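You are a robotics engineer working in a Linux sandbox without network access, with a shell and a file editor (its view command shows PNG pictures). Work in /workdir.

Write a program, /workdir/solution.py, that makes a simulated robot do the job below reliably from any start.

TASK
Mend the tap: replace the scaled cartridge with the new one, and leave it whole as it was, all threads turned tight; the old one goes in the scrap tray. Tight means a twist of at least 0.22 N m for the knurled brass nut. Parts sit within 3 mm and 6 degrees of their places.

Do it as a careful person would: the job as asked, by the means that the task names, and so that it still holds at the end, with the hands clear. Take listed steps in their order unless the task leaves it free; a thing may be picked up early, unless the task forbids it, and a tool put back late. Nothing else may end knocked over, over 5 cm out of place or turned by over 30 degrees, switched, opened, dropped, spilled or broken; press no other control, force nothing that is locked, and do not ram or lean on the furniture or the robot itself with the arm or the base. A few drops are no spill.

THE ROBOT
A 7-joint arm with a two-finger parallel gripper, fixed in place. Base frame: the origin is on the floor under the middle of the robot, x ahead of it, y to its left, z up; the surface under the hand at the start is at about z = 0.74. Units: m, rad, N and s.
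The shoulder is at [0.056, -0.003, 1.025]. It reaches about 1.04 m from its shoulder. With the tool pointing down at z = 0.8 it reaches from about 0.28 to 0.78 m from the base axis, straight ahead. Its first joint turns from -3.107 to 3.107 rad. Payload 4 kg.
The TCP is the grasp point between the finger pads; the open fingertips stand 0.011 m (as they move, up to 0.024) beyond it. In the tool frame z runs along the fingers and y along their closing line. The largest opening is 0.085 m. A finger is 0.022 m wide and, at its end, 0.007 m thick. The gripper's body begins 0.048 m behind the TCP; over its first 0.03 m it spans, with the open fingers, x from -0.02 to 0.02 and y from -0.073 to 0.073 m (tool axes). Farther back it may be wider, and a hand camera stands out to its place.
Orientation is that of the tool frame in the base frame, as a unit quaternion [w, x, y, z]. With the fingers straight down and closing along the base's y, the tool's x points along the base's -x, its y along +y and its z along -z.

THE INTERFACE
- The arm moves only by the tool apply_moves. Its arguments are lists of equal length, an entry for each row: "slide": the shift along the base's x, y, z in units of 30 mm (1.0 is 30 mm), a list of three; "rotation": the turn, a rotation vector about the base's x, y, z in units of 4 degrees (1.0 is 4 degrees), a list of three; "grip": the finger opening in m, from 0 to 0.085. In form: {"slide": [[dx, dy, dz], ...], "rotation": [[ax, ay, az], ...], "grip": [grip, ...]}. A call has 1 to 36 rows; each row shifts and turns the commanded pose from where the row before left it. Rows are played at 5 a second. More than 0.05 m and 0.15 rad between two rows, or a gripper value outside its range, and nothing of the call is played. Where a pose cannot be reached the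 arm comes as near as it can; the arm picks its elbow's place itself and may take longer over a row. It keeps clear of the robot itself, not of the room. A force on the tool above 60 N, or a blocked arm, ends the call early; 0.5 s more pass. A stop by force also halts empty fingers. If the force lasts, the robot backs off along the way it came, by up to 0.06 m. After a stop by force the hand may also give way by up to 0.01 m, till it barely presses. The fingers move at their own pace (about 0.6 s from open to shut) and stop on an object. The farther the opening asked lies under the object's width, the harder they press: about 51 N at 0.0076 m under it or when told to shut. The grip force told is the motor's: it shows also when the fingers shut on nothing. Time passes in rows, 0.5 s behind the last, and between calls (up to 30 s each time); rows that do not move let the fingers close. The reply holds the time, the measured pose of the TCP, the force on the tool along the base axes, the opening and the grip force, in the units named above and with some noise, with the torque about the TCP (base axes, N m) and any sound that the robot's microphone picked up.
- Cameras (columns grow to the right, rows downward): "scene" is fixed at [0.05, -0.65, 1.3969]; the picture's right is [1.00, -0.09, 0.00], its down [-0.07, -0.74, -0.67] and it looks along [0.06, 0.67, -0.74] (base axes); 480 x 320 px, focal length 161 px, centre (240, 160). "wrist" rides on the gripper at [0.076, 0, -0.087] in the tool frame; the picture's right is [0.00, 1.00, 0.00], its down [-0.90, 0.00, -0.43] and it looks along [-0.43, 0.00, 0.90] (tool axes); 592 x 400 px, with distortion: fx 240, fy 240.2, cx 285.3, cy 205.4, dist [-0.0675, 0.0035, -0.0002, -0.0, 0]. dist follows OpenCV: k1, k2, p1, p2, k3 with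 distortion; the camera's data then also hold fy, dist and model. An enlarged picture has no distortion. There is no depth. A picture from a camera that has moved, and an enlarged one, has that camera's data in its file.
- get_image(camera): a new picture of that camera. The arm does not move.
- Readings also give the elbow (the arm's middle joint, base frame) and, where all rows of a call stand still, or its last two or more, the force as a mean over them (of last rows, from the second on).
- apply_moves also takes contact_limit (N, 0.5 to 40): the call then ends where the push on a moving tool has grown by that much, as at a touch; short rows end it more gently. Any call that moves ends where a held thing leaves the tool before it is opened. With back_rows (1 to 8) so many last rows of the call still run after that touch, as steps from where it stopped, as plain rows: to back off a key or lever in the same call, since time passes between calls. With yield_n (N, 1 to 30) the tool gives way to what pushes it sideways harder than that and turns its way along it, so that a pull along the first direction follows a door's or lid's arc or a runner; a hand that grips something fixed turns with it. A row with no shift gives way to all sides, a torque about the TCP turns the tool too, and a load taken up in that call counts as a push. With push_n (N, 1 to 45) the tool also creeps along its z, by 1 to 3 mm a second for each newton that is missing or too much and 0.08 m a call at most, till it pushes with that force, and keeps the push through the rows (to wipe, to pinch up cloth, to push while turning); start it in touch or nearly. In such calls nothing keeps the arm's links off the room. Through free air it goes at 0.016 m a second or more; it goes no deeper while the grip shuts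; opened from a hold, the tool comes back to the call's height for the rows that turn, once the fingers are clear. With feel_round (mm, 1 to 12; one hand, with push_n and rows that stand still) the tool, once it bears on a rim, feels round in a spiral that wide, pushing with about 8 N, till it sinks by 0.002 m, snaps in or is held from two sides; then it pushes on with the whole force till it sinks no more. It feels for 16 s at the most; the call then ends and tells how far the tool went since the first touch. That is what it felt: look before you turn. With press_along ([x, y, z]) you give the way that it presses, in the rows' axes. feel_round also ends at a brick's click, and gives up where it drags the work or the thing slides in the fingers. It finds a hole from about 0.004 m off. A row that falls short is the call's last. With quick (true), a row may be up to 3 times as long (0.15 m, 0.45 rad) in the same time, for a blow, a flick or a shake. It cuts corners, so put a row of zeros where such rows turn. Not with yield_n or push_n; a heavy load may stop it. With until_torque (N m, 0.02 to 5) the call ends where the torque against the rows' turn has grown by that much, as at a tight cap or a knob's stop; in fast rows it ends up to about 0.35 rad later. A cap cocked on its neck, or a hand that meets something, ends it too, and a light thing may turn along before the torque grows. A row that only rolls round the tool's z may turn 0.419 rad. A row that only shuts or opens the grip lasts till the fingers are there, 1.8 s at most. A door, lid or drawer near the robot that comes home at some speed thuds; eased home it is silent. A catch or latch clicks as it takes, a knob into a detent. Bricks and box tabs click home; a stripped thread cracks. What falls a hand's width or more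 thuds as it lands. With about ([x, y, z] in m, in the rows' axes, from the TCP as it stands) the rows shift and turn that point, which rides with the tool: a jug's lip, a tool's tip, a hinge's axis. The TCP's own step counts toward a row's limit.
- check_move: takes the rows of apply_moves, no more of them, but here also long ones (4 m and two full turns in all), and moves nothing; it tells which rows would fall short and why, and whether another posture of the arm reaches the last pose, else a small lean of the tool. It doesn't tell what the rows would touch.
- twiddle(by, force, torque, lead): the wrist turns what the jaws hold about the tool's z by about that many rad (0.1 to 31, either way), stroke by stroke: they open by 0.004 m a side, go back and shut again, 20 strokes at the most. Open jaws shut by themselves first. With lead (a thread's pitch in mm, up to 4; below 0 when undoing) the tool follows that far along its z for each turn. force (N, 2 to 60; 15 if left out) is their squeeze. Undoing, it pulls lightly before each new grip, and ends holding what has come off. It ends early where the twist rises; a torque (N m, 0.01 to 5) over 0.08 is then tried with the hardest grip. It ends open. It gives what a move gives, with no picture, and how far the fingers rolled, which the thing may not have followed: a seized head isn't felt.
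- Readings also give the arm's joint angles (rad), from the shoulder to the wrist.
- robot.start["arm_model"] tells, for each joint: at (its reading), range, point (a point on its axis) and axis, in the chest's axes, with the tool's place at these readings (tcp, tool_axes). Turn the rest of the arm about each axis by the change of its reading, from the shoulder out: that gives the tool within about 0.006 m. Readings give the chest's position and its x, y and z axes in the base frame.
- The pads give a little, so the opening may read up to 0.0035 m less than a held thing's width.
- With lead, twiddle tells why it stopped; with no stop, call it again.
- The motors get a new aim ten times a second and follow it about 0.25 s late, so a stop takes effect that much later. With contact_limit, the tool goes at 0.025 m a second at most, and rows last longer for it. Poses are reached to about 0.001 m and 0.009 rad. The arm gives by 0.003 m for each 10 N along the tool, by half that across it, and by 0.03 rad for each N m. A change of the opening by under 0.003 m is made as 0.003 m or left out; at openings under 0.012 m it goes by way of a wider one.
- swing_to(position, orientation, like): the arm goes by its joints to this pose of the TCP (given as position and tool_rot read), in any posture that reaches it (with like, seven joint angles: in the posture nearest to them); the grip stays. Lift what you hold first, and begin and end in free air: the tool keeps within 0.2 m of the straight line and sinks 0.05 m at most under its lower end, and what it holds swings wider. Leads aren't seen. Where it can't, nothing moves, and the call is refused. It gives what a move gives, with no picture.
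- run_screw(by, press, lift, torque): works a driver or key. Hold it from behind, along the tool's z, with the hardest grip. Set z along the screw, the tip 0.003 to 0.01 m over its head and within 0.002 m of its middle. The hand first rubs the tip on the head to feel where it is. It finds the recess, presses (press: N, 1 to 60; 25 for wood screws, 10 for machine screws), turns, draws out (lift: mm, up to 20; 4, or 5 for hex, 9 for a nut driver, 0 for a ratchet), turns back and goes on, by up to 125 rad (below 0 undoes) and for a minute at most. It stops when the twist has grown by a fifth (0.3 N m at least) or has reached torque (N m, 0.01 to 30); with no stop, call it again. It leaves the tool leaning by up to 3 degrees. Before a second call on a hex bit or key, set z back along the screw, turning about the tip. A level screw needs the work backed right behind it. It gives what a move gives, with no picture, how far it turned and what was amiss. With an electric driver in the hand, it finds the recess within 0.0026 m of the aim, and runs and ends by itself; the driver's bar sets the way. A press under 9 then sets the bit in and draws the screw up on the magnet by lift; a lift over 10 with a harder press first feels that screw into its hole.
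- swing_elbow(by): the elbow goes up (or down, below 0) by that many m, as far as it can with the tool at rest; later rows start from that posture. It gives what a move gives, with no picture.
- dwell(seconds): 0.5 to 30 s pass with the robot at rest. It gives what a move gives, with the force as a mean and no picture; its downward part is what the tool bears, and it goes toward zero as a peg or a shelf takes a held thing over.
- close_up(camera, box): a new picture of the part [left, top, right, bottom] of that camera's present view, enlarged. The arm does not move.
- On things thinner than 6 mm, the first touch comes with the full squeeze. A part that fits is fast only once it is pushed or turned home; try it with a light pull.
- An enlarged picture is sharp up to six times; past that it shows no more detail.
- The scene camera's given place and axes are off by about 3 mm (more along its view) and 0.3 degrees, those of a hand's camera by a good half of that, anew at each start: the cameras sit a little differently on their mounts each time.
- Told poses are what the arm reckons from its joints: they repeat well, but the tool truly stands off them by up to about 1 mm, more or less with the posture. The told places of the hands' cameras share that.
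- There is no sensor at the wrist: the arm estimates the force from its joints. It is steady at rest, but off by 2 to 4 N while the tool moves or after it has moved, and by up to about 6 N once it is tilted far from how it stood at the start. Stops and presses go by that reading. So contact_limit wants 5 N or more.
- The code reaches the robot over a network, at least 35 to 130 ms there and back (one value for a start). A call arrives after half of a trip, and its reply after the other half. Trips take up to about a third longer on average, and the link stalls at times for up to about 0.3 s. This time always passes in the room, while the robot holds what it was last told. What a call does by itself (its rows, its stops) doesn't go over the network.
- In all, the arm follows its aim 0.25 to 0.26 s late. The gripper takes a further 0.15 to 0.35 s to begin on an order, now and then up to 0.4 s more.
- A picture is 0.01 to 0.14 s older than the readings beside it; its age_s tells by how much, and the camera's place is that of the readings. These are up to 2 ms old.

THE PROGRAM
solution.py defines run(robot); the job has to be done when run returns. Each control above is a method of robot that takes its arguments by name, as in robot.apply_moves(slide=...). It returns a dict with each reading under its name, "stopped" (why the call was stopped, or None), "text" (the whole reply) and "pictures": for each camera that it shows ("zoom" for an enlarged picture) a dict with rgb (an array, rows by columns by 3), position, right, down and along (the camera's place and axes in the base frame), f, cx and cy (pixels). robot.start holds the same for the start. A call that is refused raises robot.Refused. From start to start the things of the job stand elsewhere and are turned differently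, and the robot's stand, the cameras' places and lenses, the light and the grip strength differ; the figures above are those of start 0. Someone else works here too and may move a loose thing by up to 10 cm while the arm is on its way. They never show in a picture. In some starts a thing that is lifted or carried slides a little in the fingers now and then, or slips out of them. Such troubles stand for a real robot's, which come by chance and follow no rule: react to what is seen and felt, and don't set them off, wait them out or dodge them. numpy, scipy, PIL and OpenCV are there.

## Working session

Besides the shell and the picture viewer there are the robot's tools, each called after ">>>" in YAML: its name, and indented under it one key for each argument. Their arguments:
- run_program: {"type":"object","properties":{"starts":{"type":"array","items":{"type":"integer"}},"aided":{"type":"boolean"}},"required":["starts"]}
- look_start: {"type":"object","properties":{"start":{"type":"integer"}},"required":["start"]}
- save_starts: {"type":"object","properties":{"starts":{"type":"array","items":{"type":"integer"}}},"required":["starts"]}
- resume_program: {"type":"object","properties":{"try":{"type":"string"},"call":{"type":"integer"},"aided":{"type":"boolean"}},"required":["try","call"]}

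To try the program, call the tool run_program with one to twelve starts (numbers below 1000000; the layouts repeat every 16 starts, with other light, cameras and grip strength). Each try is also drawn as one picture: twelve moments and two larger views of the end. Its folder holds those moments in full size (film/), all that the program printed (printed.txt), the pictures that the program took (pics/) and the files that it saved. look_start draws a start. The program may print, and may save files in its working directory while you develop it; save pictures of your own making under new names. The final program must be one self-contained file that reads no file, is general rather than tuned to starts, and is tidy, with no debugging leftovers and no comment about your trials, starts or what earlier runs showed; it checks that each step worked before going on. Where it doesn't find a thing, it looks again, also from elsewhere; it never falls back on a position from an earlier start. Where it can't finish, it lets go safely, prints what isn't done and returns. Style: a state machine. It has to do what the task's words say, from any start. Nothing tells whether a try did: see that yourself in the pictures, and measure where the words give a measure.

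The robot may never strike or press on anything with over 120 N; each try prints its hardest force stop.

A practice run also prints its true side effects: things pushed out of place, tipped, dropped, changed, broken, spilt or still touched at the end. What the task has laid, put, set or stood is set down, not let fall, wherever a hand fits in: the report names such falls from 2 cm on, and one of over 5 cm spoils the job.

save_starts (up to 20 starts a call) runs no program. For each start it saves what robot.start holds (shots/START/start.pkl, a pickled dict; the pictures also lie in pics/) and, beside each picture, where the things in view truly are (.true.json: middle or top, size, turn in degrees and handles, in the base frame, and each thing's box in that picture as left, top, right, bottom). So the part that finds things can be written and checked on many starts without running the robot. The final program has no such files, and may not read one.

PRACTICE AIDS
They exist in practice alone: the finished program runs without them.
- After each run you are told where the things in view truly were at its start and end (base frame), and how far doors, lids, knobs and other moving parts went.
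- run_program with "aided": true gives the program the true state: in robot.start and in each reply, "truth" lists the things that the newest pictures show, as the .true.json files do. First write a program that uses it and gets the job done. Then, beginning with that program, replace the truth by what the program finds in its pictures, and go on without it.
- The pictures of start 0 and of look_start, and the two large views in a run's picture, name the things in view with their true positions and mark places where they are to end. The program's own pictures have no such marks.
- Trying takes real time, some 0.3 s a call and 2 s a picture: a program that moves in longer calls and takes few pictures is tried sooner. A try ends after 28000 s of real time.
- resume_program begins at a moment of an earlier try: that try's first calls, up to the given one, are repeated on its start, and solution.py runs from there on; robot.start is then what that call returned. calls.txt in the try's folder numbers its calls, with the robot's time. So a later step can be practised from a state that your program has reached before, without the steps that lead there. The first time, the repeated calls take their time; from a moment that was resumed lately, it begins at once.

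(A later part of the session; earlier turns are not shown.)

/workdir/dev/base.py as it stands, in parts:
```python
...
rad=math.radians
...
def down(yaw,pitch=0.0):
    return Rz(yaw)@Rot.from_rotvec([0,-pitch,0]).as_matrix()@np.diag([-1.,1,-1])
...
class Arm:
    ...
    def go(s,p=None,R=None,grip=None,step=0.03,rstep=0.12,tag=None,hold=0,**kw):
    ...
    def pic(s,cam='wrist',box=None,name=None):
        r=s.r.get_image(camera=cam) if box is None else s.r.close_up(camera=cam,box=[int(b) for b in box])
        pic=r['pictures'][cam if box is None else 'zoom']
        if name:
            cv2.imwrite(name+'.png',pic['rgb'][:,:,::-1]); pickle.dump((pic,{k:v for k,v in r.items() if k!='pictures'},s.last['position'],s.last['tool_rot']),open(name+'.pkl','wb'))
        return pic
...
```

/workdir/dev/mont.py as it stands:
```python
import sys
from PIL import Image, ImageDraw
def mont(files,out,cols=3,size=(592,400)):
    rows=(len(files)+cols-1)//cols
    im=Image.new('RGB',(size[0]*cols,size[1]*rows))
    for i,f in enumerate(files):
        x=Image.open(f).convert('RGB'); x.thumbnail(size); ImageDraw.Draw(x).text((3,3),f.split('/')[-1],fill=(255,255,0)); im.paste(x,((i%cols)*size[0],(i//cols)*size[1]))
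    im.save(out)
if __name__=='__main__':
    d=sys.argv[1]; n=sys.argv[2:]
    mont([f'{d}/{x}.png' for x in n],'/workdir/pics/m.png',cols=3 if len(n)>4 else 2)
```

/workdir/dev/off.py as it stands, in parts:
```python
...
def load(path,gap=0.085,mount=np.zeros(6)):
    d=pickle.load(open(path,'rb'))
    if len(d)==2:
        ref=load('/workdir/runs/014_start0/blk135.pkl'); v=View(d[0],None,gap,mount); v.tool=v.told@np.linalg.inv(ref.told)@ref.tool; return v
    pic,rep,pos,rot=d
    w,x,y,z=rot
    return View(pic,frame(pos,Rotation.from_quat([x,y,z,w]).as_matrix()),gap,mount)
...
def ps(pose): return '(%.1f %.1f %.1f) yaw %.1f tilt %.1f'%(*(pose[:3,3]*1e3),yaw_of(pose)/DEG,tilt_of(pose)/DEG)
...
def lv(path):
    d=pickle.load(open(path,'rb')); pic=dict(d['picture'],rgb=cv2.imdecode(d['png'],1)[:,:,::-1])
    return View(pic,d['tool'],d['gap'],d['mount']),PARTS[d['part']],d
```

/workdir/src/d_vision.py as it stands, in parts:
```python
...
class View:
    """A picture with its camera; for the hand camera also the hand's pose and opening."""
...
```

View /workdir/pics/m.png

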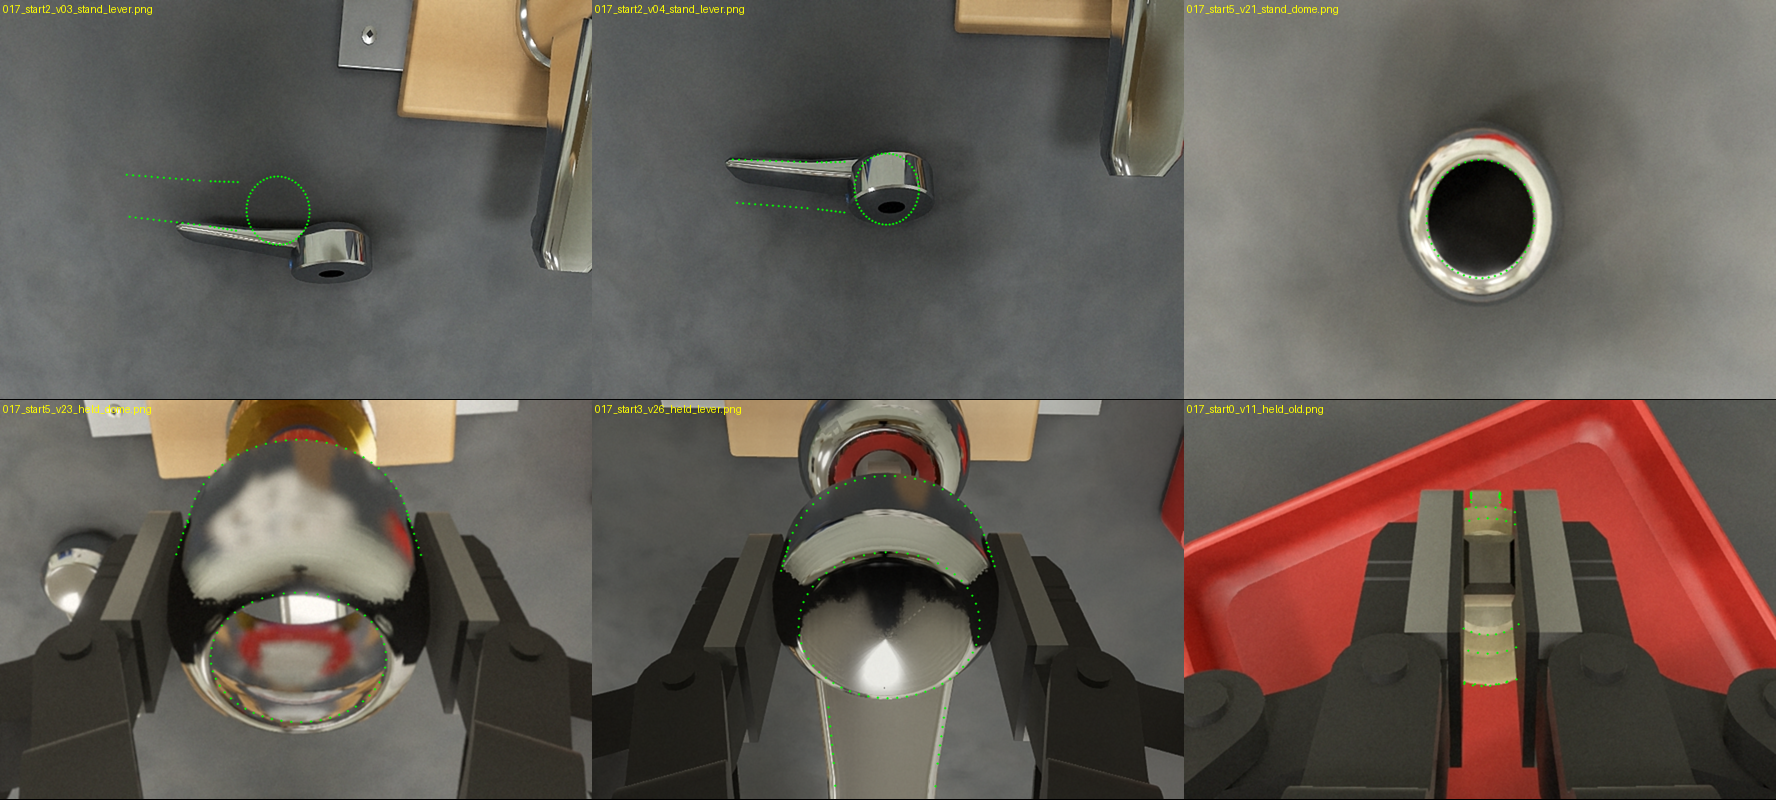

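```bash
cd /workdir; cat > dev/t7.py <<'E'
exec(open('/workdir/dev/off.py').read())
for f in ('runs/017_start5/v22_held_dome.pkl','runs/017_start5/v23_held_dome.pkl','runs/017_start5/v27_held_dome.pkl','runs/017_start0/v23_held_dome.pkl'):
    v,p,d=lv(f); print(ps(d['tool']),ps(d['near']),np.round((np.linalg.inv(d['tool'])@d['pose'])[:3,3]*1e3,1))
for s in (0,1,3,5):
    st=pickle.load(open(f'shots/{s}/start.pkl','rb')); p=st['pictures']['wrist']
    class R: start=st
    a=Arm(R); v=View(p); print(s,st['position'],st['tool_rot'],np.round((np.linalg.inv(a.pose)@v.told)[:3,3]*1e3,2),p['position'],p['along'])
E
python3 dev/t7.py; awk '$1>=228 && $1<=232|| $1>=256 && $1<=262' runs/017_start5/log.txt | cut -c1-120; grep "^27[3-6] " runs/017_start0/log.txt | cut -c1-100
```

```text
(257.5 -410.6 784.5) yaw -64.4 tilt 179.8 (257.0 -409.7 759.4) yaw 0.0 tilt 0.2 [-2.8 -0.5 24.6]
(457.4 -455.9 923.4) yaw -48.9 tilt 179.0 (456.2 -453.8 898.8) yaw 15.5 tilt 0.3 [-3.3 -0.4 26.8]
(455.3 -457.0 924.3) yaw -48.8 tilt 179.3 (454.7 -456.0 899.1) yaw -17.1 tilt 0.2 [-1.3 -0.4 25.2]
(450.5 -453.4 923.0) yaw -49.4 tilt 179.9 (451.3 -453.6 898.3) yaw -17.7 tilt 0.1 [ 0.6 -0.7 24.7]
0 [0.1692, -0.3361, 1.1773] [0.0, 0.0, 1.0, 0.0] [ 76.4  -0.6 -86.1] [ 0.0928 -0.3367  1.2634] [ 0.4304  0.0015 -0.9026]
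1 [0.1758, -0.3332, 1.1832] [-0.001, -0.001, 1.0, -0.001] [ 75.37  -0.42 -86.65] [ 0.1006 -0.3336  1.27  ] [ 4.275e-01 -1.000e-04 -9.040e-01]
3 [0.2222, -0.3039, 1.1102] [0.0, 0.0, 1.0, -0.001] [ 74.9   -0.47 -86.9 ] [ 0.1473 -0.3042  1.1971] [ 0.4295 -0.0011 -0.9031]
5 [0.4056, -0.2167, 1.1302] [0.0, 0.0, 1.0, 0.0] [ 74.3  -0.2 -86.7] [ 0.3313 -0.2169  1.2169] [ 4.305e-01 -8.000e-04 -9.026e-01]
228 apply_moves  d 0.0 0.0 0.0 p 257.0 -409.9 764.8 F 0.2 0.0 -0.5 M -0.03 0.03 0.22 g 54.0 j3 0.19
229 apply_moves  d 0.0 0.0 20.0 p 256.6 -409.5 784.4 F -0.3 -0.2 0.0 M -0.02 0.13 0.0 g 54.0 j3 0.20
231 apply_moves  d 0.8 -0.2 140.1 p 258.6 -410.0 924.2 F -0.7 0.1 -1.2 M -0.1 -0.06 0.13 g 54.0 j3 0.27
232 apply_moves  d 197.9 -45.7 0.0 p 456.6 -455.0 923.4 F -0.2 -0.6 -0.3 M 0.11 -0.14 0.25 g 54.0 j3 0.19
257 apply_moves  d -0.4 -1.1 140.1 p 544.4 -301.9 924.8 F -0.6 0.3 -0.5 M 0.06 -0.02 -0.03 g 53.5 j3 0.12
258 apply_moves  d -90.5 -153.5 0.0 p 454.5 -455.8 924.4 F -0.3 0.4 -0.1 M -0.21 0.07 0.07 g 53.5 j3 0.20
260 apply_moves  d -0.0 -0.1 -7.8 p 453.7 -455.3 916.9 F -0.5 0.1 -0.1 M 0.05 -0.11 0.06 g 53.5 j3 0.20
261 apply_moves {'contact_limit': 6} d 0.0 0.0 -71.0 p 453.9 -455.5 872.6 F -0.9 -0.2 -0.3 M -0.09 -0.24 0.15 g 53.5 j3 
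262 apply_moves {'push_n': 10, 'feel_round': 3, 'press_along': [0, 0, -1]} d 0.0 0.0 0.0 p 453.5 -452.1 854.8 F -0.7 -0.
273 apply_moves  d -0.8 -0.2 140.3 p 573.0 -314.4 925.2 F -1.3 -1.9 1.8 M 0.18 -0.12 -0.19 g 53.9 j3
274 apply_moves  d -122.9 -138.0 0.0 p 450.0 -452.3 927.2 F -2.1 -0.8 -1.3 M 0.16 -0.3 -0.29 g 53.9 
275 apply_moves  d 1.4 -0.4 -3.2 p 451.1 -453.0 922.5 F -1.4 -0.7 1.0 M 0.16 -0.19 -0.25 g 53.9 j3 0
```

```bash
cd /workdir; cat > dev/e4.py <<'E'
def run(robot):
    a=Arm(robot)
    def rel(tag,pic):
        C=np.array([pic['right'],pic['down'],pic['along']]).T
        print(tag,np.round(a.R.T@(pic['position']-a.p)*1e3,2),np.round(Rot.from_matrix(a.R.T@C).as_euler('zyx',degrees=True),2),a.last['tool_rot'],pic.get('age_s'))
    rel('start',robot.start['pictures']['wrist'])
    rel('again',a.pic()); a.go(hold=2); rel('still',a.pic()); rel('zoom',a.pic(box=[100,100,248,200]))
    for p,y,l in (([.4,-.4,1.0],0,0),([.45,-.45,.94],90,0),([.45,-.45,.94],135,0),([.45,-.45,.94],225,0),([.45,-.45,.94],135,40),([.26,-.41,.8],116,0),([.55,-.2,.8],150,0)):
        a.go(np.array(p[:2]+[max(p[2],.94)]),down(rad(y),-rad(l))); a.go(p); rel((p,y,l),a.pic()); a.go(hold=2); rel('  zoom',a.pic(box=[100,100,248,200])); a.go(np.array(p[:2]+[max(p[2],.94)]))
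E
cat dev/base.py dev/e4.py > solution.py
```

```text
(no output)
```

>>> run_program:
  starts: [5]
  aided: true

```text
start 5: the program ran to its end; ended at 45 s after 46 calls; force stops 0; side effects: none; picture: runs/019_start5/film.png
truly, at the start (base frame, m): new cartridge middle [0.646, -0.32, 0.779], turned -77.0 degrees; chrome dome middle [0.453, -0.452, 0.848], turned -135.0 degrees; tap lever middle [0.429, -0.429, 0.886], turned -135.0 degrees; scrap tray top [0.264, -0.582, 0.744], turned -135.0 degrees
truly, at the end (base frame, m): new cartridge middle [0.646, -0.32, 0.779], turned -77.0 degrees; chrome dome middle [0.453, -0.452, 0.848], turned -135.0 degrees; tap lever middle [0.429, -0.429, 0.886], turned -135.0 degrees; scrap tray top [0.264, -0.582, 0.744], turned -135.0 degrees; leaflet middle [0.655, -0.606, 0.873], turned -119.0 degrees
start [ 74.3  -0.2 -86.7] [ 8.991e+01 -2.550e+01  5.000e-02] [0.0, 0.0, 1.0, 0.0] 0.031
again [ 74.3  -0.2 -86.7] [ 8.991e+01 -2.550e+01  6.000e-02] [0.0, 0.0, 1.0, 0.0] 0.024
still [ 74.3  -0.2 -86.7] [ 8.993e+01 -2.550e+01  6.000e-02] [0.0, 0.0, 1.0, 0.0] 0.02
zoom [ 74.3  -0.2 -86.7] [ 8.993e+01 -2.550e+01  6.000e-02] [0.0, 0.0, 1.0, 0.0] 0.043
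([0.4, -0.4, 1.0], 0, 0) [ 74.3  -0.2 -86.9] [ 8.990e+01 -2.549e+01  5.000e-02] [0.0, 0.0, 1.0, 0.0] 0.033
  zoom [ 74.2  -0.2 -86.8] [ 8.990e+01 -2.549e+01  5.000e-02] [0.0, 0.0, 1.0, 0.0] 0.032
([0.45, -0.45, 0.94], 90, 0) [ 75.32  -0.47 -86.69] [ 8.993e+01 -2.537e+01  4.000e-02] [0.001, 0.708, -0.707, 0.0] 0.028
  zoom [ 75.32  -0.47 -86.69] [ 8.993e+01 -2.536e+01  4.000e-02] [0.001, 0.708, -0.707, 0.0] 0.027
([0.45, -0.45, 0.94], 135, 0) [ 75.87  -0.44 -86.84] [ 89.88 -25.34  -0.14] [0.001, 0.924, -0.383, 0.0] 0.028
  zoom [ 76.03  -0.51 -86.7 ] [ 89.88 -25.44  -0.19] [0.001, 0.924, -0.383, 0.001] 0.047
([0.45, -0.45, 0.94], 225, 0) [ 75.46   0.99 -86.61] [ 8.998e+01 -2.561e+01 -2.000e-02] [0.002, 0.924, 0.383, 0.0] 0.047
  zoom [ 75.46   0.99 -86.61] [ 8.998e+01 -2.561e+01 -3.000e-02] [0.002, 0.924, 0.383, 0.0] 0.046
([0.45, -0.45, 0.94], 135, 40) [ 75.49  -0.39 -86.38] [ 8.987e+01 -2.555e+01 -2.000e-02] [0.132, 0.868, -0.359, 0.317] 0.049
  zoom [ 75.42  -0.39 -86.3 ] [ 8.987e+01 -2.555e+01 -2.000e-02] [0.132, 0.868, -0.359, 0.317] 0.045
([0.26, -0.41, 0.8], 116, 0) [ 75.26  -0.59 -86.4 ] [ 89.91 -25.5   -0.16] [0.0, 0.849, -0.529, 0.0] 0.05
  zoom [ 75.67  -0.51 -86.8 ] [ 89.9  -25.44  -0.15] [0.0, 0.849, -0.529, 0.0] 0.026
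([0.55, -0.2, 0.8], 150, 0) [ 75.46  -0.37 -86.8 ] [ 89.97 -25.51  -0.13] [0.0, 0.966, -0.258, 0.0] 0.041
  zoom [ 75.6   -0.34 -87.1 ] [ 89.96 -25.42  -0.13] [0.0, 0.966, -0.258, 0.0] 0.047
```

```bash
cd /workdir && ls src dev && cat src/a_geom.py src/b_arm.py src/c_parts.py
```

```text
dev:
base.py
build.sh
c0.npy
e1.py
e2.py
e3.py
e4.py
m1.py
m2.py
m3.py
meas.py
model.py
mont.py
mount0.npy
off.py
show.py
t1.py
t2.py
t3.py
t4.py
t5.py
t6.py
t7.py
tail.py

src:
a_geom.py
b_arm.py
c_parts.py
d_vision.py
e_find.py
f_eyes.py
g_job.py
"""Mend a mixer tap: strip it, swap the cartridge, and build it up again.

The hand camera finds each part by fitting an edge model of it, on the bench and again in the
fingers. The job is a state machine (class Job); each state checks its result and names the next.
Units are m, rad and N, except in the part drawings, which are in mm.
"""
import itertools
import math
from dataclasses import dataclass, field, replace

import cv2
import numpy as np
from scipy import ndimage
from scipy.spatial.transform import Rotation

MM = 0.001
DEG = math.pi / 180
BENCH = 0.74            # height of the work surface
WIDE_OPEN = 0.085
UP = np.array([0.0, 0.0, 1.0])


class Trouble(Exception):
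    """A step has not worked."""


class Dropped(Trouble):
    """The held part has left the fingers."""


# ---------------------------------------------------------------------------- geometry

def turn(vector):
    return Rotation.from_rotvec(vector).as_matrix()


def heading(yaw):
    return np.array([math.cos(yaw), math.sin(yaw), 0.0])


def wrap(angle):
    return (angle + math.pi) % (2 * math.pi) - math.pi


def flat(vector):
    """Length of a vector as seen from above."""
    return math.hypot(vector[0], vector[1])


def at_height(point, z):
    return np.array([point[0], point[1], z])


def frame(origin, axes=np.eye(3)):
    pose = np.eye(4)
    pose[:3, :3], pose[:3, 3] = axes, origin
    return pose


def upright(origin, yaw=0.0):
    return frame(origin, turn(UP * yaw))


def carry(pose, points):
    """Points taken from a pose's own frame into the frame that the pose is given in."""
    return np.asarray(points) @ pose[:3, :3].T + pose[:3, 3]


def yaw_of(pose):
    return math.atan2(pose[1, 0], pose[0, 0])


def tilt_of(pose):
    return math.acos(np.clip(pose[2, 2], -1, 1))


def hand_axes(yaw, lean=0.0):
    """Tool axes with a level closing line. The camera faces along yaw; with a positive lean the
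    fingers point the other way, and the camera is on top."""
    return turn(UP * yaw) @ turn([0, lean, 0]) @ np.diag([-1.0, 1.0, -1.0])


def fingertip(gap):
    """How far the fingertips stand beyond the TCP; they swing forward as they close."""
    return 0.057 * math.sqrt(1 - (gap / 0.114 - 0.087) ** 2) - 0.0319


# ---------------------------------------------------------------------------- the arm

class Arm:
    """Moves the hand to poses given as position, yaw and lean, and keeps track of the aim."""

    def __init__(self, robot):
        self.robot = robot
        self.reading = robot.start
        self.opening = WIDE_OPEN
        self.sounds = ""
        self.held = None    # pose of the held part in the tool frame
        model = robot.start["arm_model"]
        joints = np.array(model["point"]) + robot.start["chest position"]
        self.shoulder = at_height(joints[0], joints[1][2])
        self.span = np.linalg.norm(joints[3] - joints[1]) + np.linalg.norm(joints[5] - joints[3])
        self.hand_length = np.linalg.norm(np.subtract(model["tcp"], model["point"][5]))
        self.aim = self.pose

    @property
    def pose(self):
        w, x, y, z = self.reading["tool_rot"]
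        return frame(self.reading["position"], Rotation.from_quat([x, y, z, w]).as_matrix())

    @property
    def position(self):
        return np.array(self.reading["position"])

    @property
    def force(self):
        return np.array(self.reading["ft_force"])

    @property
    def gap(self):
        return self.reading["finger_gap"]

    def angles(self, pose=None):
        """Yaw and lean of a pose near the present one, the yaw unwound as the wrist stands."""
        pose = self.pose if pose is None else pose
        yaw = math.atan2(-pose[0, 1], pose[1, 1])
        lean = math.atan2(-pose[:3, 2] @ heading(yaw), -pose[2, 2])
        wound = self.inward(pose[:3, 3]) + self.reading["joint angles"][6]
        return wound + wrap(yaw - wound), lean

    def inward(self, point):
        """The yaw at which the camera faces the robot, and the wrist is in mid-range."""
        return math.atan2(point[1] - self.shoulder[1], point[0] - self.shoulder[0]) + math.pi

    def radius(self, point):
        return flat(np.asarray(point)[:2] - self.shoulder[:2])

    def reaches(self, point, yaw, lean=0.0, spare=0.008):
        wrist = point - self.hand_length * hand_axes(yaw, lean)[:, 2]
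        return (np.linalg.norm(wrist - self.shoulder) < self.span - spare
                and self.radius(wrist) > 0.22 and abs(wrap(yaw - self.inward(point))) < 160 * DEG)

    def call(self, control, **arguments):
        """Runs one of the robot's own routines, which leaves the aim where the hand is."""
        self.take(getattr(self.robot, control)(**arguments))
        self.aim = self.pose
        return self.reading["text"]

    def take(self, reading):
        self.reading = reading
        self.sounds += "".join(s for s in reading["text"].splitlines() if s.startswith("heard"))

    def play(self, poses, **options):
        """Sends the aim through these poses, one a row. Tells whether all rows ran."""
        for first in range(0, len(poses), 36):
            path = [self.aim] + poses[first:first + 36]
            steps = list(zip(path, path[1:]))
            self.take(self.robot.apply_moves(
                slide=[((b[:3, 3] - a[:3, 3]) / 0.03).tolist() for a, b in steps],
                rotation=[(Rotation.from_matrix(b[:3, :3] @ a[:3, :3].T).as_rotvec()
                           / (4 * DEG)).tolist() for a, b in steps],
                grip=[self.opening] * len(steps), **options))
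            text = self.reading["text"]
            if not self.reading["stopped"] and "out of reach" not in text:
                self.aim = path[-1]
                continue
            way = path[-1][:3, 3] - path[0][:3, 3]
            if "on the row's line" in text and np.linalg.norm(way) > 0:
                share = (self.position - path[0][:3, 3]) @ way / (way @ way)
                self.aim = frame(path[0][:3, 3] + share * way, path[0][:3, :3])
            else:
                self.aim = self.pose
            if "left the tool" in text and self.held is not None:
                raise Dropped("the part has slipped out of the fingers")
            return False
        return True

    def shift(self, way, step=0.002, rest=0, **options):
        """Shifts the aim in a straight line, whatever the hand is up against."""
        rows = max(1, math.ceil(np.linalg.norm(way) / step))
        poses = [frame(np.multiply(way, (k + 1) / rows)) @ self.aim for k in range(rows)]
        return self.play(poses + poses[-1:] * rest, **options)

    def move(self, point, yaw=None, lean=None, step=0.03, **options):
        """Moves through free air, and makes sure that the hand has arrived."""
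        for _ in range(3):
            start, (yaw0, lean0) = self.aim[:3, 3], self.angles(self.aim)
            yaw = yaw0 if yaw is None else self.inward(point) + wrap(yaw - self.inward(point))
            lean = lean0 if lean is None else lean
            rows = max(1, math.ceil(np.linalg.norm(point - start) / step),
                       math.ceil((abs(yaw - yaw0) + abs(lean - lean0)) / 0.12))
            ran = self.play([frame(start + s * (point - start),
                                   hand_axes(yaw0 + s * (yaw - yaw0), lean0 + s * (lean - lean0)))
                             for s in np.arange(1, rows + 1) / rows], **options)
            if not ran and "force" in (self.reading["stopped"] or ""):
                raise Trouble("the hand has met something")
            askew = Rotation.from_matrix(self.pose[:3, :3] @ hand_axes(yaw, lean).T).magnitude()
            if np.linalg.norm(self.position - point) < 3 * MM and askew < 1.5 * DEG:
                return
            self.aim = self.pose
        raise Trouble("the hand cannot get to where it has to go")

    def fingers(self, opening):
        self.opening = opening
        self.shift(np.zeros(3), rest=1)

    def touch_down(self, depth):
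        """Lowers the hand till it bears on something; tells whether it did."""
        return not self.shift(-UP * depth, contact_limit=6)

    def unload(self):
        """Takes the aim back to where the hand is, so that it neither pushes nor pulls."""
        self.shift(self.position - self.aim[:3, 3], step=0.004)


    def elbow_is(self, out):
        """With the elbow out to the side the arm pulls hardest; otherwise the elbow is on top."""
        swung = abs(self.reading["joint angles"][2])
        return swung > 1.1 if out else swung < 0.45

    def swing_elbow(self, out):
        for _ in range(8):
            if not self.elbow_is(out):
                self.call("swing_elbow", by=-0.035 if out else 0.3)

# ---------------------------------------------------------------------------- the parts

@dataclass(eq=False)
class Part:
    """A part as drawn (mm, z up from its foot, x to its key or handle), and where it is now."""
    name: str
    colour: str
    profile: list       # (z, inner radius, outer radius) of its turned body
    circles: list       # (radius, z) of its round edges
    face: tuple         # (radius, z) of a circle on its top that has its colour
    width: float        # between the pads
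    hold: float         # height of the fingertips as they hold it
    seat: float         # height of its foot over the bench when it is fitted
    lines: list = field(default_factory=list)    # straight edges, by their ends
    barrels: list = field(default_factory=list)  # (radius, z from, z to) of plain round walls
    handle: float = 0.0                          # how far a handle stands out along x
    keyed: bool = False                          # it has a key and is held by its square stem
    crown: float = 0.0                           # opening at which the fingertips bear on its top
    entry: float = 0.0                           # how far over its seat it rests till driven home
    tight: bool = False                          # it takes a strong pull to get it off
    place: str = "tap"                           # tap, hand, bench or tray
    pose: np.ndarray = None

    @property
    def height(self):
        return self.profile[-1][0] * MM

    @property
    def radius(self):
        return max(outer for _, _, outer in self.profile) * MM

    @property
    def footprint(self):
        """Its outline from above, as discs (x, radius)."""
        return [(0, self.radius)] + [(x, 0.014) for x in np.arange(0.04, self.handle, 0.02)]

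    def contains(self, points):
        z, inner, outer = np.array(self.profile, float).T * MM
        r, h = np.hypot(points[..., 0], points[..., 1]), points[..., 2]
        skin = 0.3 * MM
        return ((h > skin) & (h < z[-1] - skin) & (r > np.interp(h, z, inner) + skin)
                & (r < np.minimum(np.interp(h, z, outer), np.interp(h + skin, z, outer)) - skin))

    def edges(self, eye):
        """Points and tangents of the edges that show from a place in the part's own frame."""
        pieces = [circle(*c) for c in self.circles] + [segment(*ends) for ends in self.lines]
        for r, z0, z1 in self.barrels:
            if flat(eye) > 1.5 * r * MM:
                for side in (-1, 1):
                    rim = r * heading(math.atan2(eye[1], eye[0])
                                      + side * math.acos(r * MM / flat(eye)))
                    pieces.append(segment(at_height(rim, z0), at_height(rim, z1)))
        points, tangents = (np.vstack(column) for column in zip(*pieces))
        shown = ~self.contains(sight_lines(points, eye)).any(axis=1)
        return points[shown], tangents[shown]


def circle(r, z):
    a = np.linspace(0, 2 * math.pi, int(20 + 2 * r), endpoint=False)
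    return (np.c_[r * np.cos(a), r * np.sin(a), np.full_like(a, z)] * MM,
            np.c_[-np.sin(a), np.cos(a), 0 * a])


def segment(a, b):
    a, b = np.array(a, float), np.array(b, float)
    length = np.linalg.norm(b - a)
    count = int(3 + length / 4)
    share = (np.arange(count)[:, None] + 0.7) / (count + 0.4)
    return (a + share * (b - a)) * MM, np.tile((b - a) / length, (count, 1))


def mirrored(lines):
    return lines + [tuple((x, -y, z) for x, y, z in ends) for ends in lines]


def sight_lines(points, eye):
    """Samples along the way from each point to the eye."""
    way = eye - points
    way /= np.linalg.norm(way, axis=1, keepdims=True)
    return points[:, None] + way[:, None] * np.geomspace(1, 90, 36)[:, None] * MM


KEY_TOP = 34.5


def cartridge(name, colour, place):
    return Part(name, colour, face=(15, 35.7), width=9, hold=58, seat=68, keyed=True,
                entry=26, tight=True, place=place,
                profile=[(0, -1, 17.5), (35.6, -1, 17.5), (35.7, -1, 12.3), (49.5, -1, 12.3),
                         (49.6, -1, 9), (55.8, -1, 9), (55.9, -1, 5.5), (78, -1, 5.5)],
                circles=[(17.4, 0.3), (17.4, 35.4), (12.2, 49.3), (9, 49.8)],
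                barrels=[(17.5, 6, 34)],
                lines=mirrored([((18, 3, KEY_TOP), (20.8, 3, KEY_TOP)),
                                ((20.8, 3, 29), (20.8, 3, KEY_TOP))]))


def tap_parts():
    """The parts in the order in which they come off, and the new cartridge."""
    lever = Part("lever", "chrome", face=(10, 22), width=46.6, hold=1.5, seat=130, handle=90 * MM,
                 entry=3, tight=True,
                 profile=[(0, -1, 23.5), (14, -1, 23.5), (21.8, -1, 17.8)],
                 circles=[(17.8, 21.8), (23.5, 0)], barrels=[(23.5, 1, 13)],
                 lines=mirrored([((22, 12.9, 18.5), (40, 11.6, 21)),
                                 ((42, 11.5, 21.5), (83, 10.3, 30))]))
    dome = Part("dome", "chrome", face=(19, 37), width=54, hold=3.5, seat=88,
                crown=31, entry=2, tight=True,
                profile=[(0, 25, 27), (21, 25, 27), (30, 22, 24.5), (38.3, 16, 17.5)],
                circles=[(16, 38.3), (27, 0)], barrels=[(27, 1, 20)])
    ring = Part("limit ring", "red", face=(11.7, 9), width=28, hold=1.5, seat=118, crown=20,
                profile=[(0, 9.5, 14), (9, 9.5, 14)],
                circles=[(9.5, 9), (13.9, 9), (9.5, 0), (14, 0)])
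    nut = Part("nut", "brass", face=(16, 18), width=48.6, hold=2, seat=92.3,
               crown=28, entry=5.5,
               profile=[(0, 21.5, 24.5), (12, 21.5, 24.5), (12.1, 13.2, 24.5), (14.3, 13.2, 24.5),
                        (14.4, 13.2, 19), (18, 13.2, 19)],
               circles=[(13.2, 18), (19, 18), (24.5, 14.3), (24.6, 0)])
    return (lever, dome, ring, nut, cartridge("old cartridge", "scale", "tap"),
            cartridge("new cartridge", "blue", "bench"))


BLOCK_TOP = 15.5
BLOCK = Part("block", "wood", face=(40, BLOCK_TOP), width=0, hold=0, seat=0, circles=[],
             profile=[(0, -1, 0), (14, -1, 0), (15, -1, 29), (163, -1, 29)],
             lines=mirrored([((-49.9, 74.7, BLOCK_TOP), (49.9, 74.7, BLOCK_TOP)),
                             ((-29.6, 109.6, 3), (29.6, 109.6, 3))]
                            + [((s * 49.9, 30, BLOCK_TOP), (s * 49.9, 74.7, BLOCK_TOP))
                               for s in (-1, 1)]
                            + [((s * 29.6, 83, 3), (s * 29.6, 109.6, 3)) for s in (-1, 1)]))
SPOUT_LENGTH, SPOUT_TOP = 0.115, 0.085
NECK_TOP = 0.10
TRAY_SIZE, TRAY_FLOOR, TRAY_RIM = np.array([0.132, 0.102]), 0.004, 0.03
THREAD_PITCH = 1.5
```

```bash
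cd /workdir && cat src/d_vision.py src/e_find.py
```

```text
# ---------------------------------------------------------------------------- seeing

def nudged(delta, about):
    """The motion by a shift and a rotation vector that are given in the frame `about`."""
    return about @ frame(delta[:3], turn(delta[3:])) @ np.linalg.inv(about)


def colour_mask(rgb, colour):
    r, g, b = np.moveaxis(np.asarray(rgb, np.float32) + 1, -1, 0)
    high, low = np.maximum(np.maximum(r, g), b), np.minimum(np.minimum(r, g), b)
    return {
        "blue": lambda: (r < 0.58 * b) & (g < 0.85 * b) & (b > 30),
        "red": lambda: (np.maximum(g, b) < 0.55 * r) & (r > 45),
        "wood": lambda: (g > 0.6 * r) & (g < 0.9 * r) & (b > 0.28 * r) & (b < 0.7 * r) & (r > 85),
        "brass": lambda: (g > 0.55 * r) & (g < 1.03 * r) & (b < 0.8 * g) & (r > 35),
        "scale": lambda: (g > 0.8 * r) & (b > 0.55 * r) & (b < 0.88 * r) & (r > 60),
        "chrome": lambda: low > 0.6 * high,
        "grey": lambda: (low > 0.72 * high) & (high > 28),
    }[colour]()


class View:
    """A picture with its camera; for the hand camera also the hand's pose and opening."""

    def __init__(self, picture, tool=None, gap=None, mount=np.zeros(6)):
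        self.picture, self.tool, self.gap = picture, tool, gap
        axes = np.array([picture["right"], picture["down"], picture["along"]]).T
        self.told = frame(picture["position"], Rotation.from_matrix(axes).as_matrix())
        self.rgb = picture["rgb"].astype(np.float32)
        self.remount(mount)

    def remount(self, mount):
        """Corrects the camera's told place by a shift and a turn in its own axes."""
        self.camera = self.told @ frame(mount[:3], turn(mount[3:]))
        self.eye = self.camera[:3, 3]

    def project(self, points):
        local = (points - self.eye) @ self.camera[:3, :3]
        depth = np.maximum(local[..., 2], 0.01)
        x, y = local[..., 0] / depth, local[..., 1] / depth
        p = self.picture
        if p.get("dist") is not None:
            k1, k2, p1, p2, k3 = p["dist"]
            r2 = np.minimum(x * x + y * y, 3.0)
            gain = 1 + r2 * (k1 + r2 * (k2 + r2 * k3))
            x, y = (x * gain + 2 * p1 * x * y + p2 * (r2 + 2 * x * x),
                    y * gain + 2 * p2 * x * y + p1 * (r2 + 2 * y * y))
        return np.stack([p["cx"] + p["f"] * x, p["cy"] + p.get("fy", p["f"]) * y], -1) - 0.5

    def scale(self, point):
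        """Pixels to a mm at that point."""
        return self.picture["f"] * MM / ((point - self.eye) @ self.camera[:3, 2])

    def frames(self, pixels):
        rows, columns = self.rgb.shape[:2]
        return ((pixels > 1) & (pixels < [columns - 2, rows - 2])).all(axis=-1)

    def hand_hides(self, points):
        if self.tool is None:
            return np.zeros(len(points), bool)
        to_tool = np.linalg.inv(self.tool)
        eye, local = carry(to_tool, self.eye), carry(to_tool, points)
        hidden = np.zeros(len(points), bool)
        tip, half = fingertip(self.gap), self.gap / 2 + 0.3 * MM
        for low, high in (((-0.0115, half, -0.05), (0.0115, half + 0.009, tip + 0.5 * MM)),
                          ((-0.018, half + 0.002, -0.05), (0.018, half + 0.022, tip - 0.022)),
                          ((-0.02, half + 0.002, -0.08), (0.02, 0.075, tip - 0.04)),
                          ((-0.038, 0, -0.15), (0.021, 0.045, -0.046))):
            for side in ((1, 1, 1), (1, -1, 1)):
                way = (local - eye) * side + 1e-9
                a, b = (low - eye * side) / way, (high - eye * side) / way
                enter, leave = np.minimum(a, b).max(axis=1), np.maximum(a, b).min(axis=1)
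                hidden |= (enter < leave) & (enter < 1) & (leave > 0)
        return hidden

    def shows(self, points):
        return self.frames(self.project(points)) & ~self.hand_hides(points)

    def colours(self, points):
        return sample(self.rgb, self.project(points))

    def outline(self, part, pose):
        """The part's edge points and tangents (in its own frame) that this view shows."""
        points, tangents = part.edges(carry(np.linalg.inv(pose), self.eye))
        shown = self.shows(carry(pose, points))
        return points[shown], tangents[shown]

    def normals(self, points, tangents):
        pixels = self.project(points)
        along = self.project(points + tangents * 0.2 * MM) - pixels
        along /= np.linalg.norm(along, axis=-1, keepdims=True) + 1e-9
        return pixels, along[..., ::-1] * [-1, 1]

    def score(self, outline, poses, blur):
        """For each pose, how well the outline lies on edges of the picture (0 to 1).
        blur is in mm at the part."""
        points, tangents = outline
        if len(points) < 8:
            return np.zeros(len(poses))
        sigma = max(0.8, blur * self.scale(poses[0][:3, 3]))
        soft = cv2.GaussianBlur(self.rgb, (0, 0), sigma)
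        gx, gy = (cv2.Sobel(soft, -1, *order) * sigma / 8 for order in ((1, 0), (0, 1)))
        tensor = np.stack([(gx * gx).mean(-1), (gx * gy).mean(-1), (gy * gy).mean(-1)], -1)
        scores = []
        for batch in np.array_split(poses, 1 + len(poses) // 1500):
            axes = batch[:, :3, :3].transpose(0, 2, 1)
            pixels, n = self.normals(points @ axes + batch[:, None, :3, 3], tangents @ axes)
            xx, xy, yy = np.moveaxis(sample(tensor, pixels), -1, 0)
            across = xx * n[..., 0] ** 2 + 2 * xy * n[..., 0] * n[..., 1] + yy * n[..., 1] ** 2
            edge = np.sqrt(np.abs(across)) - 1.5 * np.sqrt(np.abs(xx + yy - across))
            edge = np.maximum(edge, 0) * self.frames(pixels)
            scores.append((edge / (edge + 5)).mean(axis=1))
        return np.concatenate(scores)

    def nearest_edges(self, points, tangents, window):
        """The edge next to each outline point, looked for `window` mm across the outline."""
        pixels, normal = self.normals(points, tangents)
        window = max(1.5, window * self.scale(points.mean(axis=0)))
        offsets = np.arange(-window - 1.5, window + 1.51, 0.25)
        line = pixels[:, None] + offsets[:, None] * normal[:, None]
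        along = (normal[:, ::-1] * [1, -1])[:, None]
        soft = cv2.GaussianBlur(self.rgb, (0, 0), 0.8)
        profile = sum(sample(soft, line + k * along) for k in (-3, -1.5, 0, 1.5, 3)) / 5
        slope = np.linalg.norm(profile[:, 8:] - profile[:, :-8], axis=-1)
        offsets = offsets[4:-4]
        peaks = slope == ndimage.maximum_filter1d(slope, 7, axis=1)
        peaks[:, [0, -1]] = False
        weight = peaks * np.sqrt(slope) * np.exp(-(offsets / window) ** 2)
        best = weight.argmax(axis=1)
        strength = (slope * peaks)[np.arange(len(best)), best]
        trust = np.clip((strength - 5) / 15, 0, 1)
        return pixels + normal * offsets[best][:, None], normal, trust


def sample(image, pixels):
    """The image's values at pixels given in an array of any shape."""
    listed = np.asarray(pixels, np.float32).reshape(-1, 2)
    grid = np.pad(listed, ((0, -len(listed) % 1024), (0, 0))).reshape(-1, 1024, 2)
    values = cv2.remap(image, grid, None, cv2.INTER_LINEAR, borderMode=cv2.BORDER_REPLICATE)
    return values.reshape(-1, 3)[:len(listed)].reshape(*pixels.shape[:-1], 3)


def fit_edges(views, part, place, freedom, windows=(1.2, 0.8, 0.5, 0.4, 0.4)):
    """Pulls a part's outline onto the edges in the views. place(parameters) gives the part's pose;
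    freedom tells how far each parameter is likely to be from zero. Gives the parameters and the
    share of the outline that ends up on an edge."""
    x, share = np.zeros(len(freedom)), 0.0
    for window in windows:
        pose = place(x * freedom)
        seen = []
        for view in views:
            points, tangents = view.outline(part, pose)
            if len(points) >= 8:
                found = view.nearest_edges(carry(pose, points), tangents @ pose[:3, :3].T, window)
                seen.append((view, points, *found, view.scale(pose[:3, 3])))
        if not seen:
            return x * freedom, 0.0

        def misses(y):
            moved = place(y * freedom)
            return np.concatenate([((view.project(carry(moved, points)) - edge) * normal).sum(1)
                                   / scale for view, points, edge, normal, _, scale in seen])

        trust = np.concatenate([entry[4] for entry in seen])
        for _ in range(3):
            miss = misses(x)
            slopes = np.stack([(misses(x + 1e-3 * e) - miss) / 1e-3 for e in np.eye(len(x))], 1)
            weight = trust / (1 + (miss / (0.4 * window)) ** 2) / 0.4 ** 2
            x = x - np.linalg.solve(slopes.T @ (slopes * weight[:, None]) + np.eye(len(x)),
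                                    slopes.T @ (weight * miss) + x)
        share = float(np.mean((np.abs(misses(x)) < 0.75 * window) & (trust > 0.15)))
    place(x * freedom)
    return x * freedom, share


def refine(views, part, pose, freedom, about=None, **options):
    """Fits a pose that is already nearly right; freedom is in mm and degrees in the frame about."""
    about = frame(pose[:3, 3]) if about is None else about
    delta, share = fit_edges(views, part, lambda d: nudged(d, about) @ pose,
                             np.multiply(freedom, [MM] * 3 + [DEG] * 3), **options)
    return nudged(delta, about) @ pose, share


def pose_grid(pose, about, *ranges):
    """All poses from shifts (mm) and turns (degrees) in the frame about; a range is (most, step)."""
    axes = [np.arange(-(most // step), most // step + 1) * step for most, step in ranges]
    deltas = np.stack(np.meshgrid(*axes, indexing="ij"), -1).reshape(-1, 6)
    motions = np.tile(np.eye(4), (len(deltas), 1, 1))
    motions[:, :3, :3], motions[:, :3, 3] = turn(deltas[:, 3:] * DEG), deltas[:, :3] * MM
    return about @ motions @ np.linalg.inv(about) @ pose


def best_poses(poses, scores, count, apart=2.5 * MM):
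    """The best poses that lie apart from each other."""
    scores, chosen = scores.copy(), []
    while len(chosen) < count and scores.max() > 0:
        chosen.append(poses[scores.argmax()])
        scores[np.linalg.norm(poses[:, :3, 3] - chosen[-1][:3, 3], axis=1) < apart] = 0
    return chosen


FIXED = (0, 1)


class Plan:
    """A view redrawn from above, on a level square of the given height."""
    CELL = 0.002

    def __init__(self, view, centre, half, z):
        self.corner = at_height(centre, z) - [half, half, 0]
        count = int(2 * half / self.CELL)
        self.points = self.point(np.stack(np.meshgrid(np.arange(count), np.arange(count)), -1))
        self.rgb = view.colours(self.points)
        self.seen = view.shows(self.points.reshape(-1, 3)).reshape(count, count)
        grey = self.seen & colour_mask(self.rgb, "grey")
        light = cv2.GaussianBlur(self.rgb.mean(axis=-1), (0, 0), 0.8)
        self.light = light / (np.median(light[grey]) if grey.any() else 1)
        self.bench = grey & (self.light > 0.45) & (self.light < 1.75)
        self.busy = ndimage.morphological_gradient(self.light, 3) > 0.3

    def point(self, cell):
        cell = np.asarray(cell, float)
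        return self.corner + np.concatenate([cell, 0 * cell[..., :1]], -1) * self.CELL

    def blobs(self, mask, smallest, largest, bridge=0.006):
        """Patches of the mask with the bench round them, as (middle, sides, yaw of the long side)."""
        size = 2 * int(bridge / self.CELL / 2) + 1
        disc = cv2.getStructuringElement(cv2.MORPH_ELLIPSE, (size, size))
        mask = cv2.morphologyEx((mask & self.seen).astype(np.uint8), cv2.MORPH_CLOSE, disc)
        found = []
        for contour in cv2.findContours(mask, cv2.RETR_EXTERNAL, cv2.CHAIN_APPROX_NONE)[0]:
            middle, sides, angle = cv2.minAreaRect(contour)
            sides = (np.array(sides) + 1) * self.CELL
            if sides.min() < smallest or sides.max() > largest:
                continue
            body = cv2.fillConvexPoly(np.zeros_like(mask), cv2.convexHull(contour), 1)
            near, far = (cv2.dilate(body, np.ones((n, n), np.uint8)) > 0 for n in (7, 19))
            if (self.bench & far & ~near).sum() > 0.3 * (far & ~near).sum():
                found.append((self.point(middle), np.sort(sides)[::-1],
                              (angle + 90 * (sides[1] > sides[0])) * DEG))
        return sorted(found, key=lambda blob: -blob[1].prod())



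def find_standing(view, part, near, spread):
    """Looks for a part that stands upright within `spread` mm of a pose. Gives its pose and the
    share of its outline that the picture bears out."""
    body = replace(part, lines=[])
    poses = pose_grid(near, frame(near[:3, 3]), (spread, 1), (spread, 1), *[FIXED] * 4)
    fits = [(near, 0.0)]
    for pose in best_poses(poses, view.score(view.outline(body, near), poses, 0.7), 4):
        pose, share = refine([view], body, pose, [2, 2, 0.3, 0.01, 0.01, 0.01])
        if part.lines:
            pose, share = refine([view], part, find_yaw(view, part, pose),
                                 [1, 1, 0.3, 0.01, 0.01, 3], windows=(0.8, 0.5, 0.4, 0.4))
        fits.append((pose, share * looks_right(view, part, pose)))
    return max(fits, key=lambda fit: fit[1])


def find_yaw(view, part, pose):
    """Turns a pose about its axis till the handle or the key lies where the picture shows it."""
    poses = pose_grid(pose, pose, *[FIXED] * 5, (180, 1))
    if part.keyed:
        key = np.array([[19.2, y, KEY_TOP] for y in (-3, -1.5, 0, 1.5, 3)]) * MM
        points = np.array([carry(p, key) for p in poses])
        scores = view.colours(points)[..., 0].mean(axis=1)
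        eye = carry(np.linalg.inv(pose), view.eye)
        middles = carry(np.linalg.inv(pose), points[:, 2])
        scores[part.contains(sight_lines(middles, eye)).any(axis=1)] = 0
    else:
        scores = view.score([np.vstack(column) for column in
                             zip(*(segment(*ends) for ends in part.lines))], poses, 0.7)
    return poses[ndimage.gaussian_filter1d(scores, 1.5, mode="wrap").argmax()]


def looks_right(view, part, pose):
    """Whether the part's face has the part's colour."""
    points = circle(*part.face)[0]
    points = points[~part.contains(sight_lines(points, carry(np.linalg.inv(pose), view.eye))).any(1)]
    points = carry(pose, points)
    points = points[view.shows(points)]
    return len(points) > 4 and colour_mask(view.colours(points), part.colour).mean() > 0.3


def find_held(view, part, near, slack):
    """Looks for a part between the pads, where it can slide and swing but not move sideways.
    slack is how far it may be from a pose, in mm and in degrees."""
    pads = view.tool @ frame([0, 0, fingertip(view.gap) - 0.01])
    slide, swing = slack
    poses = pose_grid(near, pads, (slide, 1), FIXED, (slide, 1), FIXED, (swing, 2), FIXED)
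    scores = view.score(view.outline(part, near), poses, 0.6)
    fits = [(near, 0.0)]
    for pose in [near] + best_poses(poses, scores, 4, 1.5 * MM):
        pose, share = refine([view], part, pose, [1.5, 0.5, 1.5, 0.3, 2, 2 * bool(part.lines) + 0.01],
                             about=pads, windows=(0.8, 0.6, 0.4, 0.3, 0.3))
        fits.append((pose, share))
    return max(fits, key=lambda fit: fit[1])


def find_block(view, middle, yaw):
    """Fits the tap's block to a patch of wood with this middle and this long side."""
    near = upright(at_height(middle, BENCH), yaw + math.pi / 2)
    poses = pose_grid(near, near, (20, 2), (20, 2), FIXED, FIXED, FIXED, (12, 2))
    pose = poses[view.score(view.outline(BLOCK, near), poses, 1.5).argmax()]
    return refine([view], BLOCK, pose, [3, 3, 3, 0.01, 0.01, 2], windows=(3, 2, 1.5, 1.2))
```

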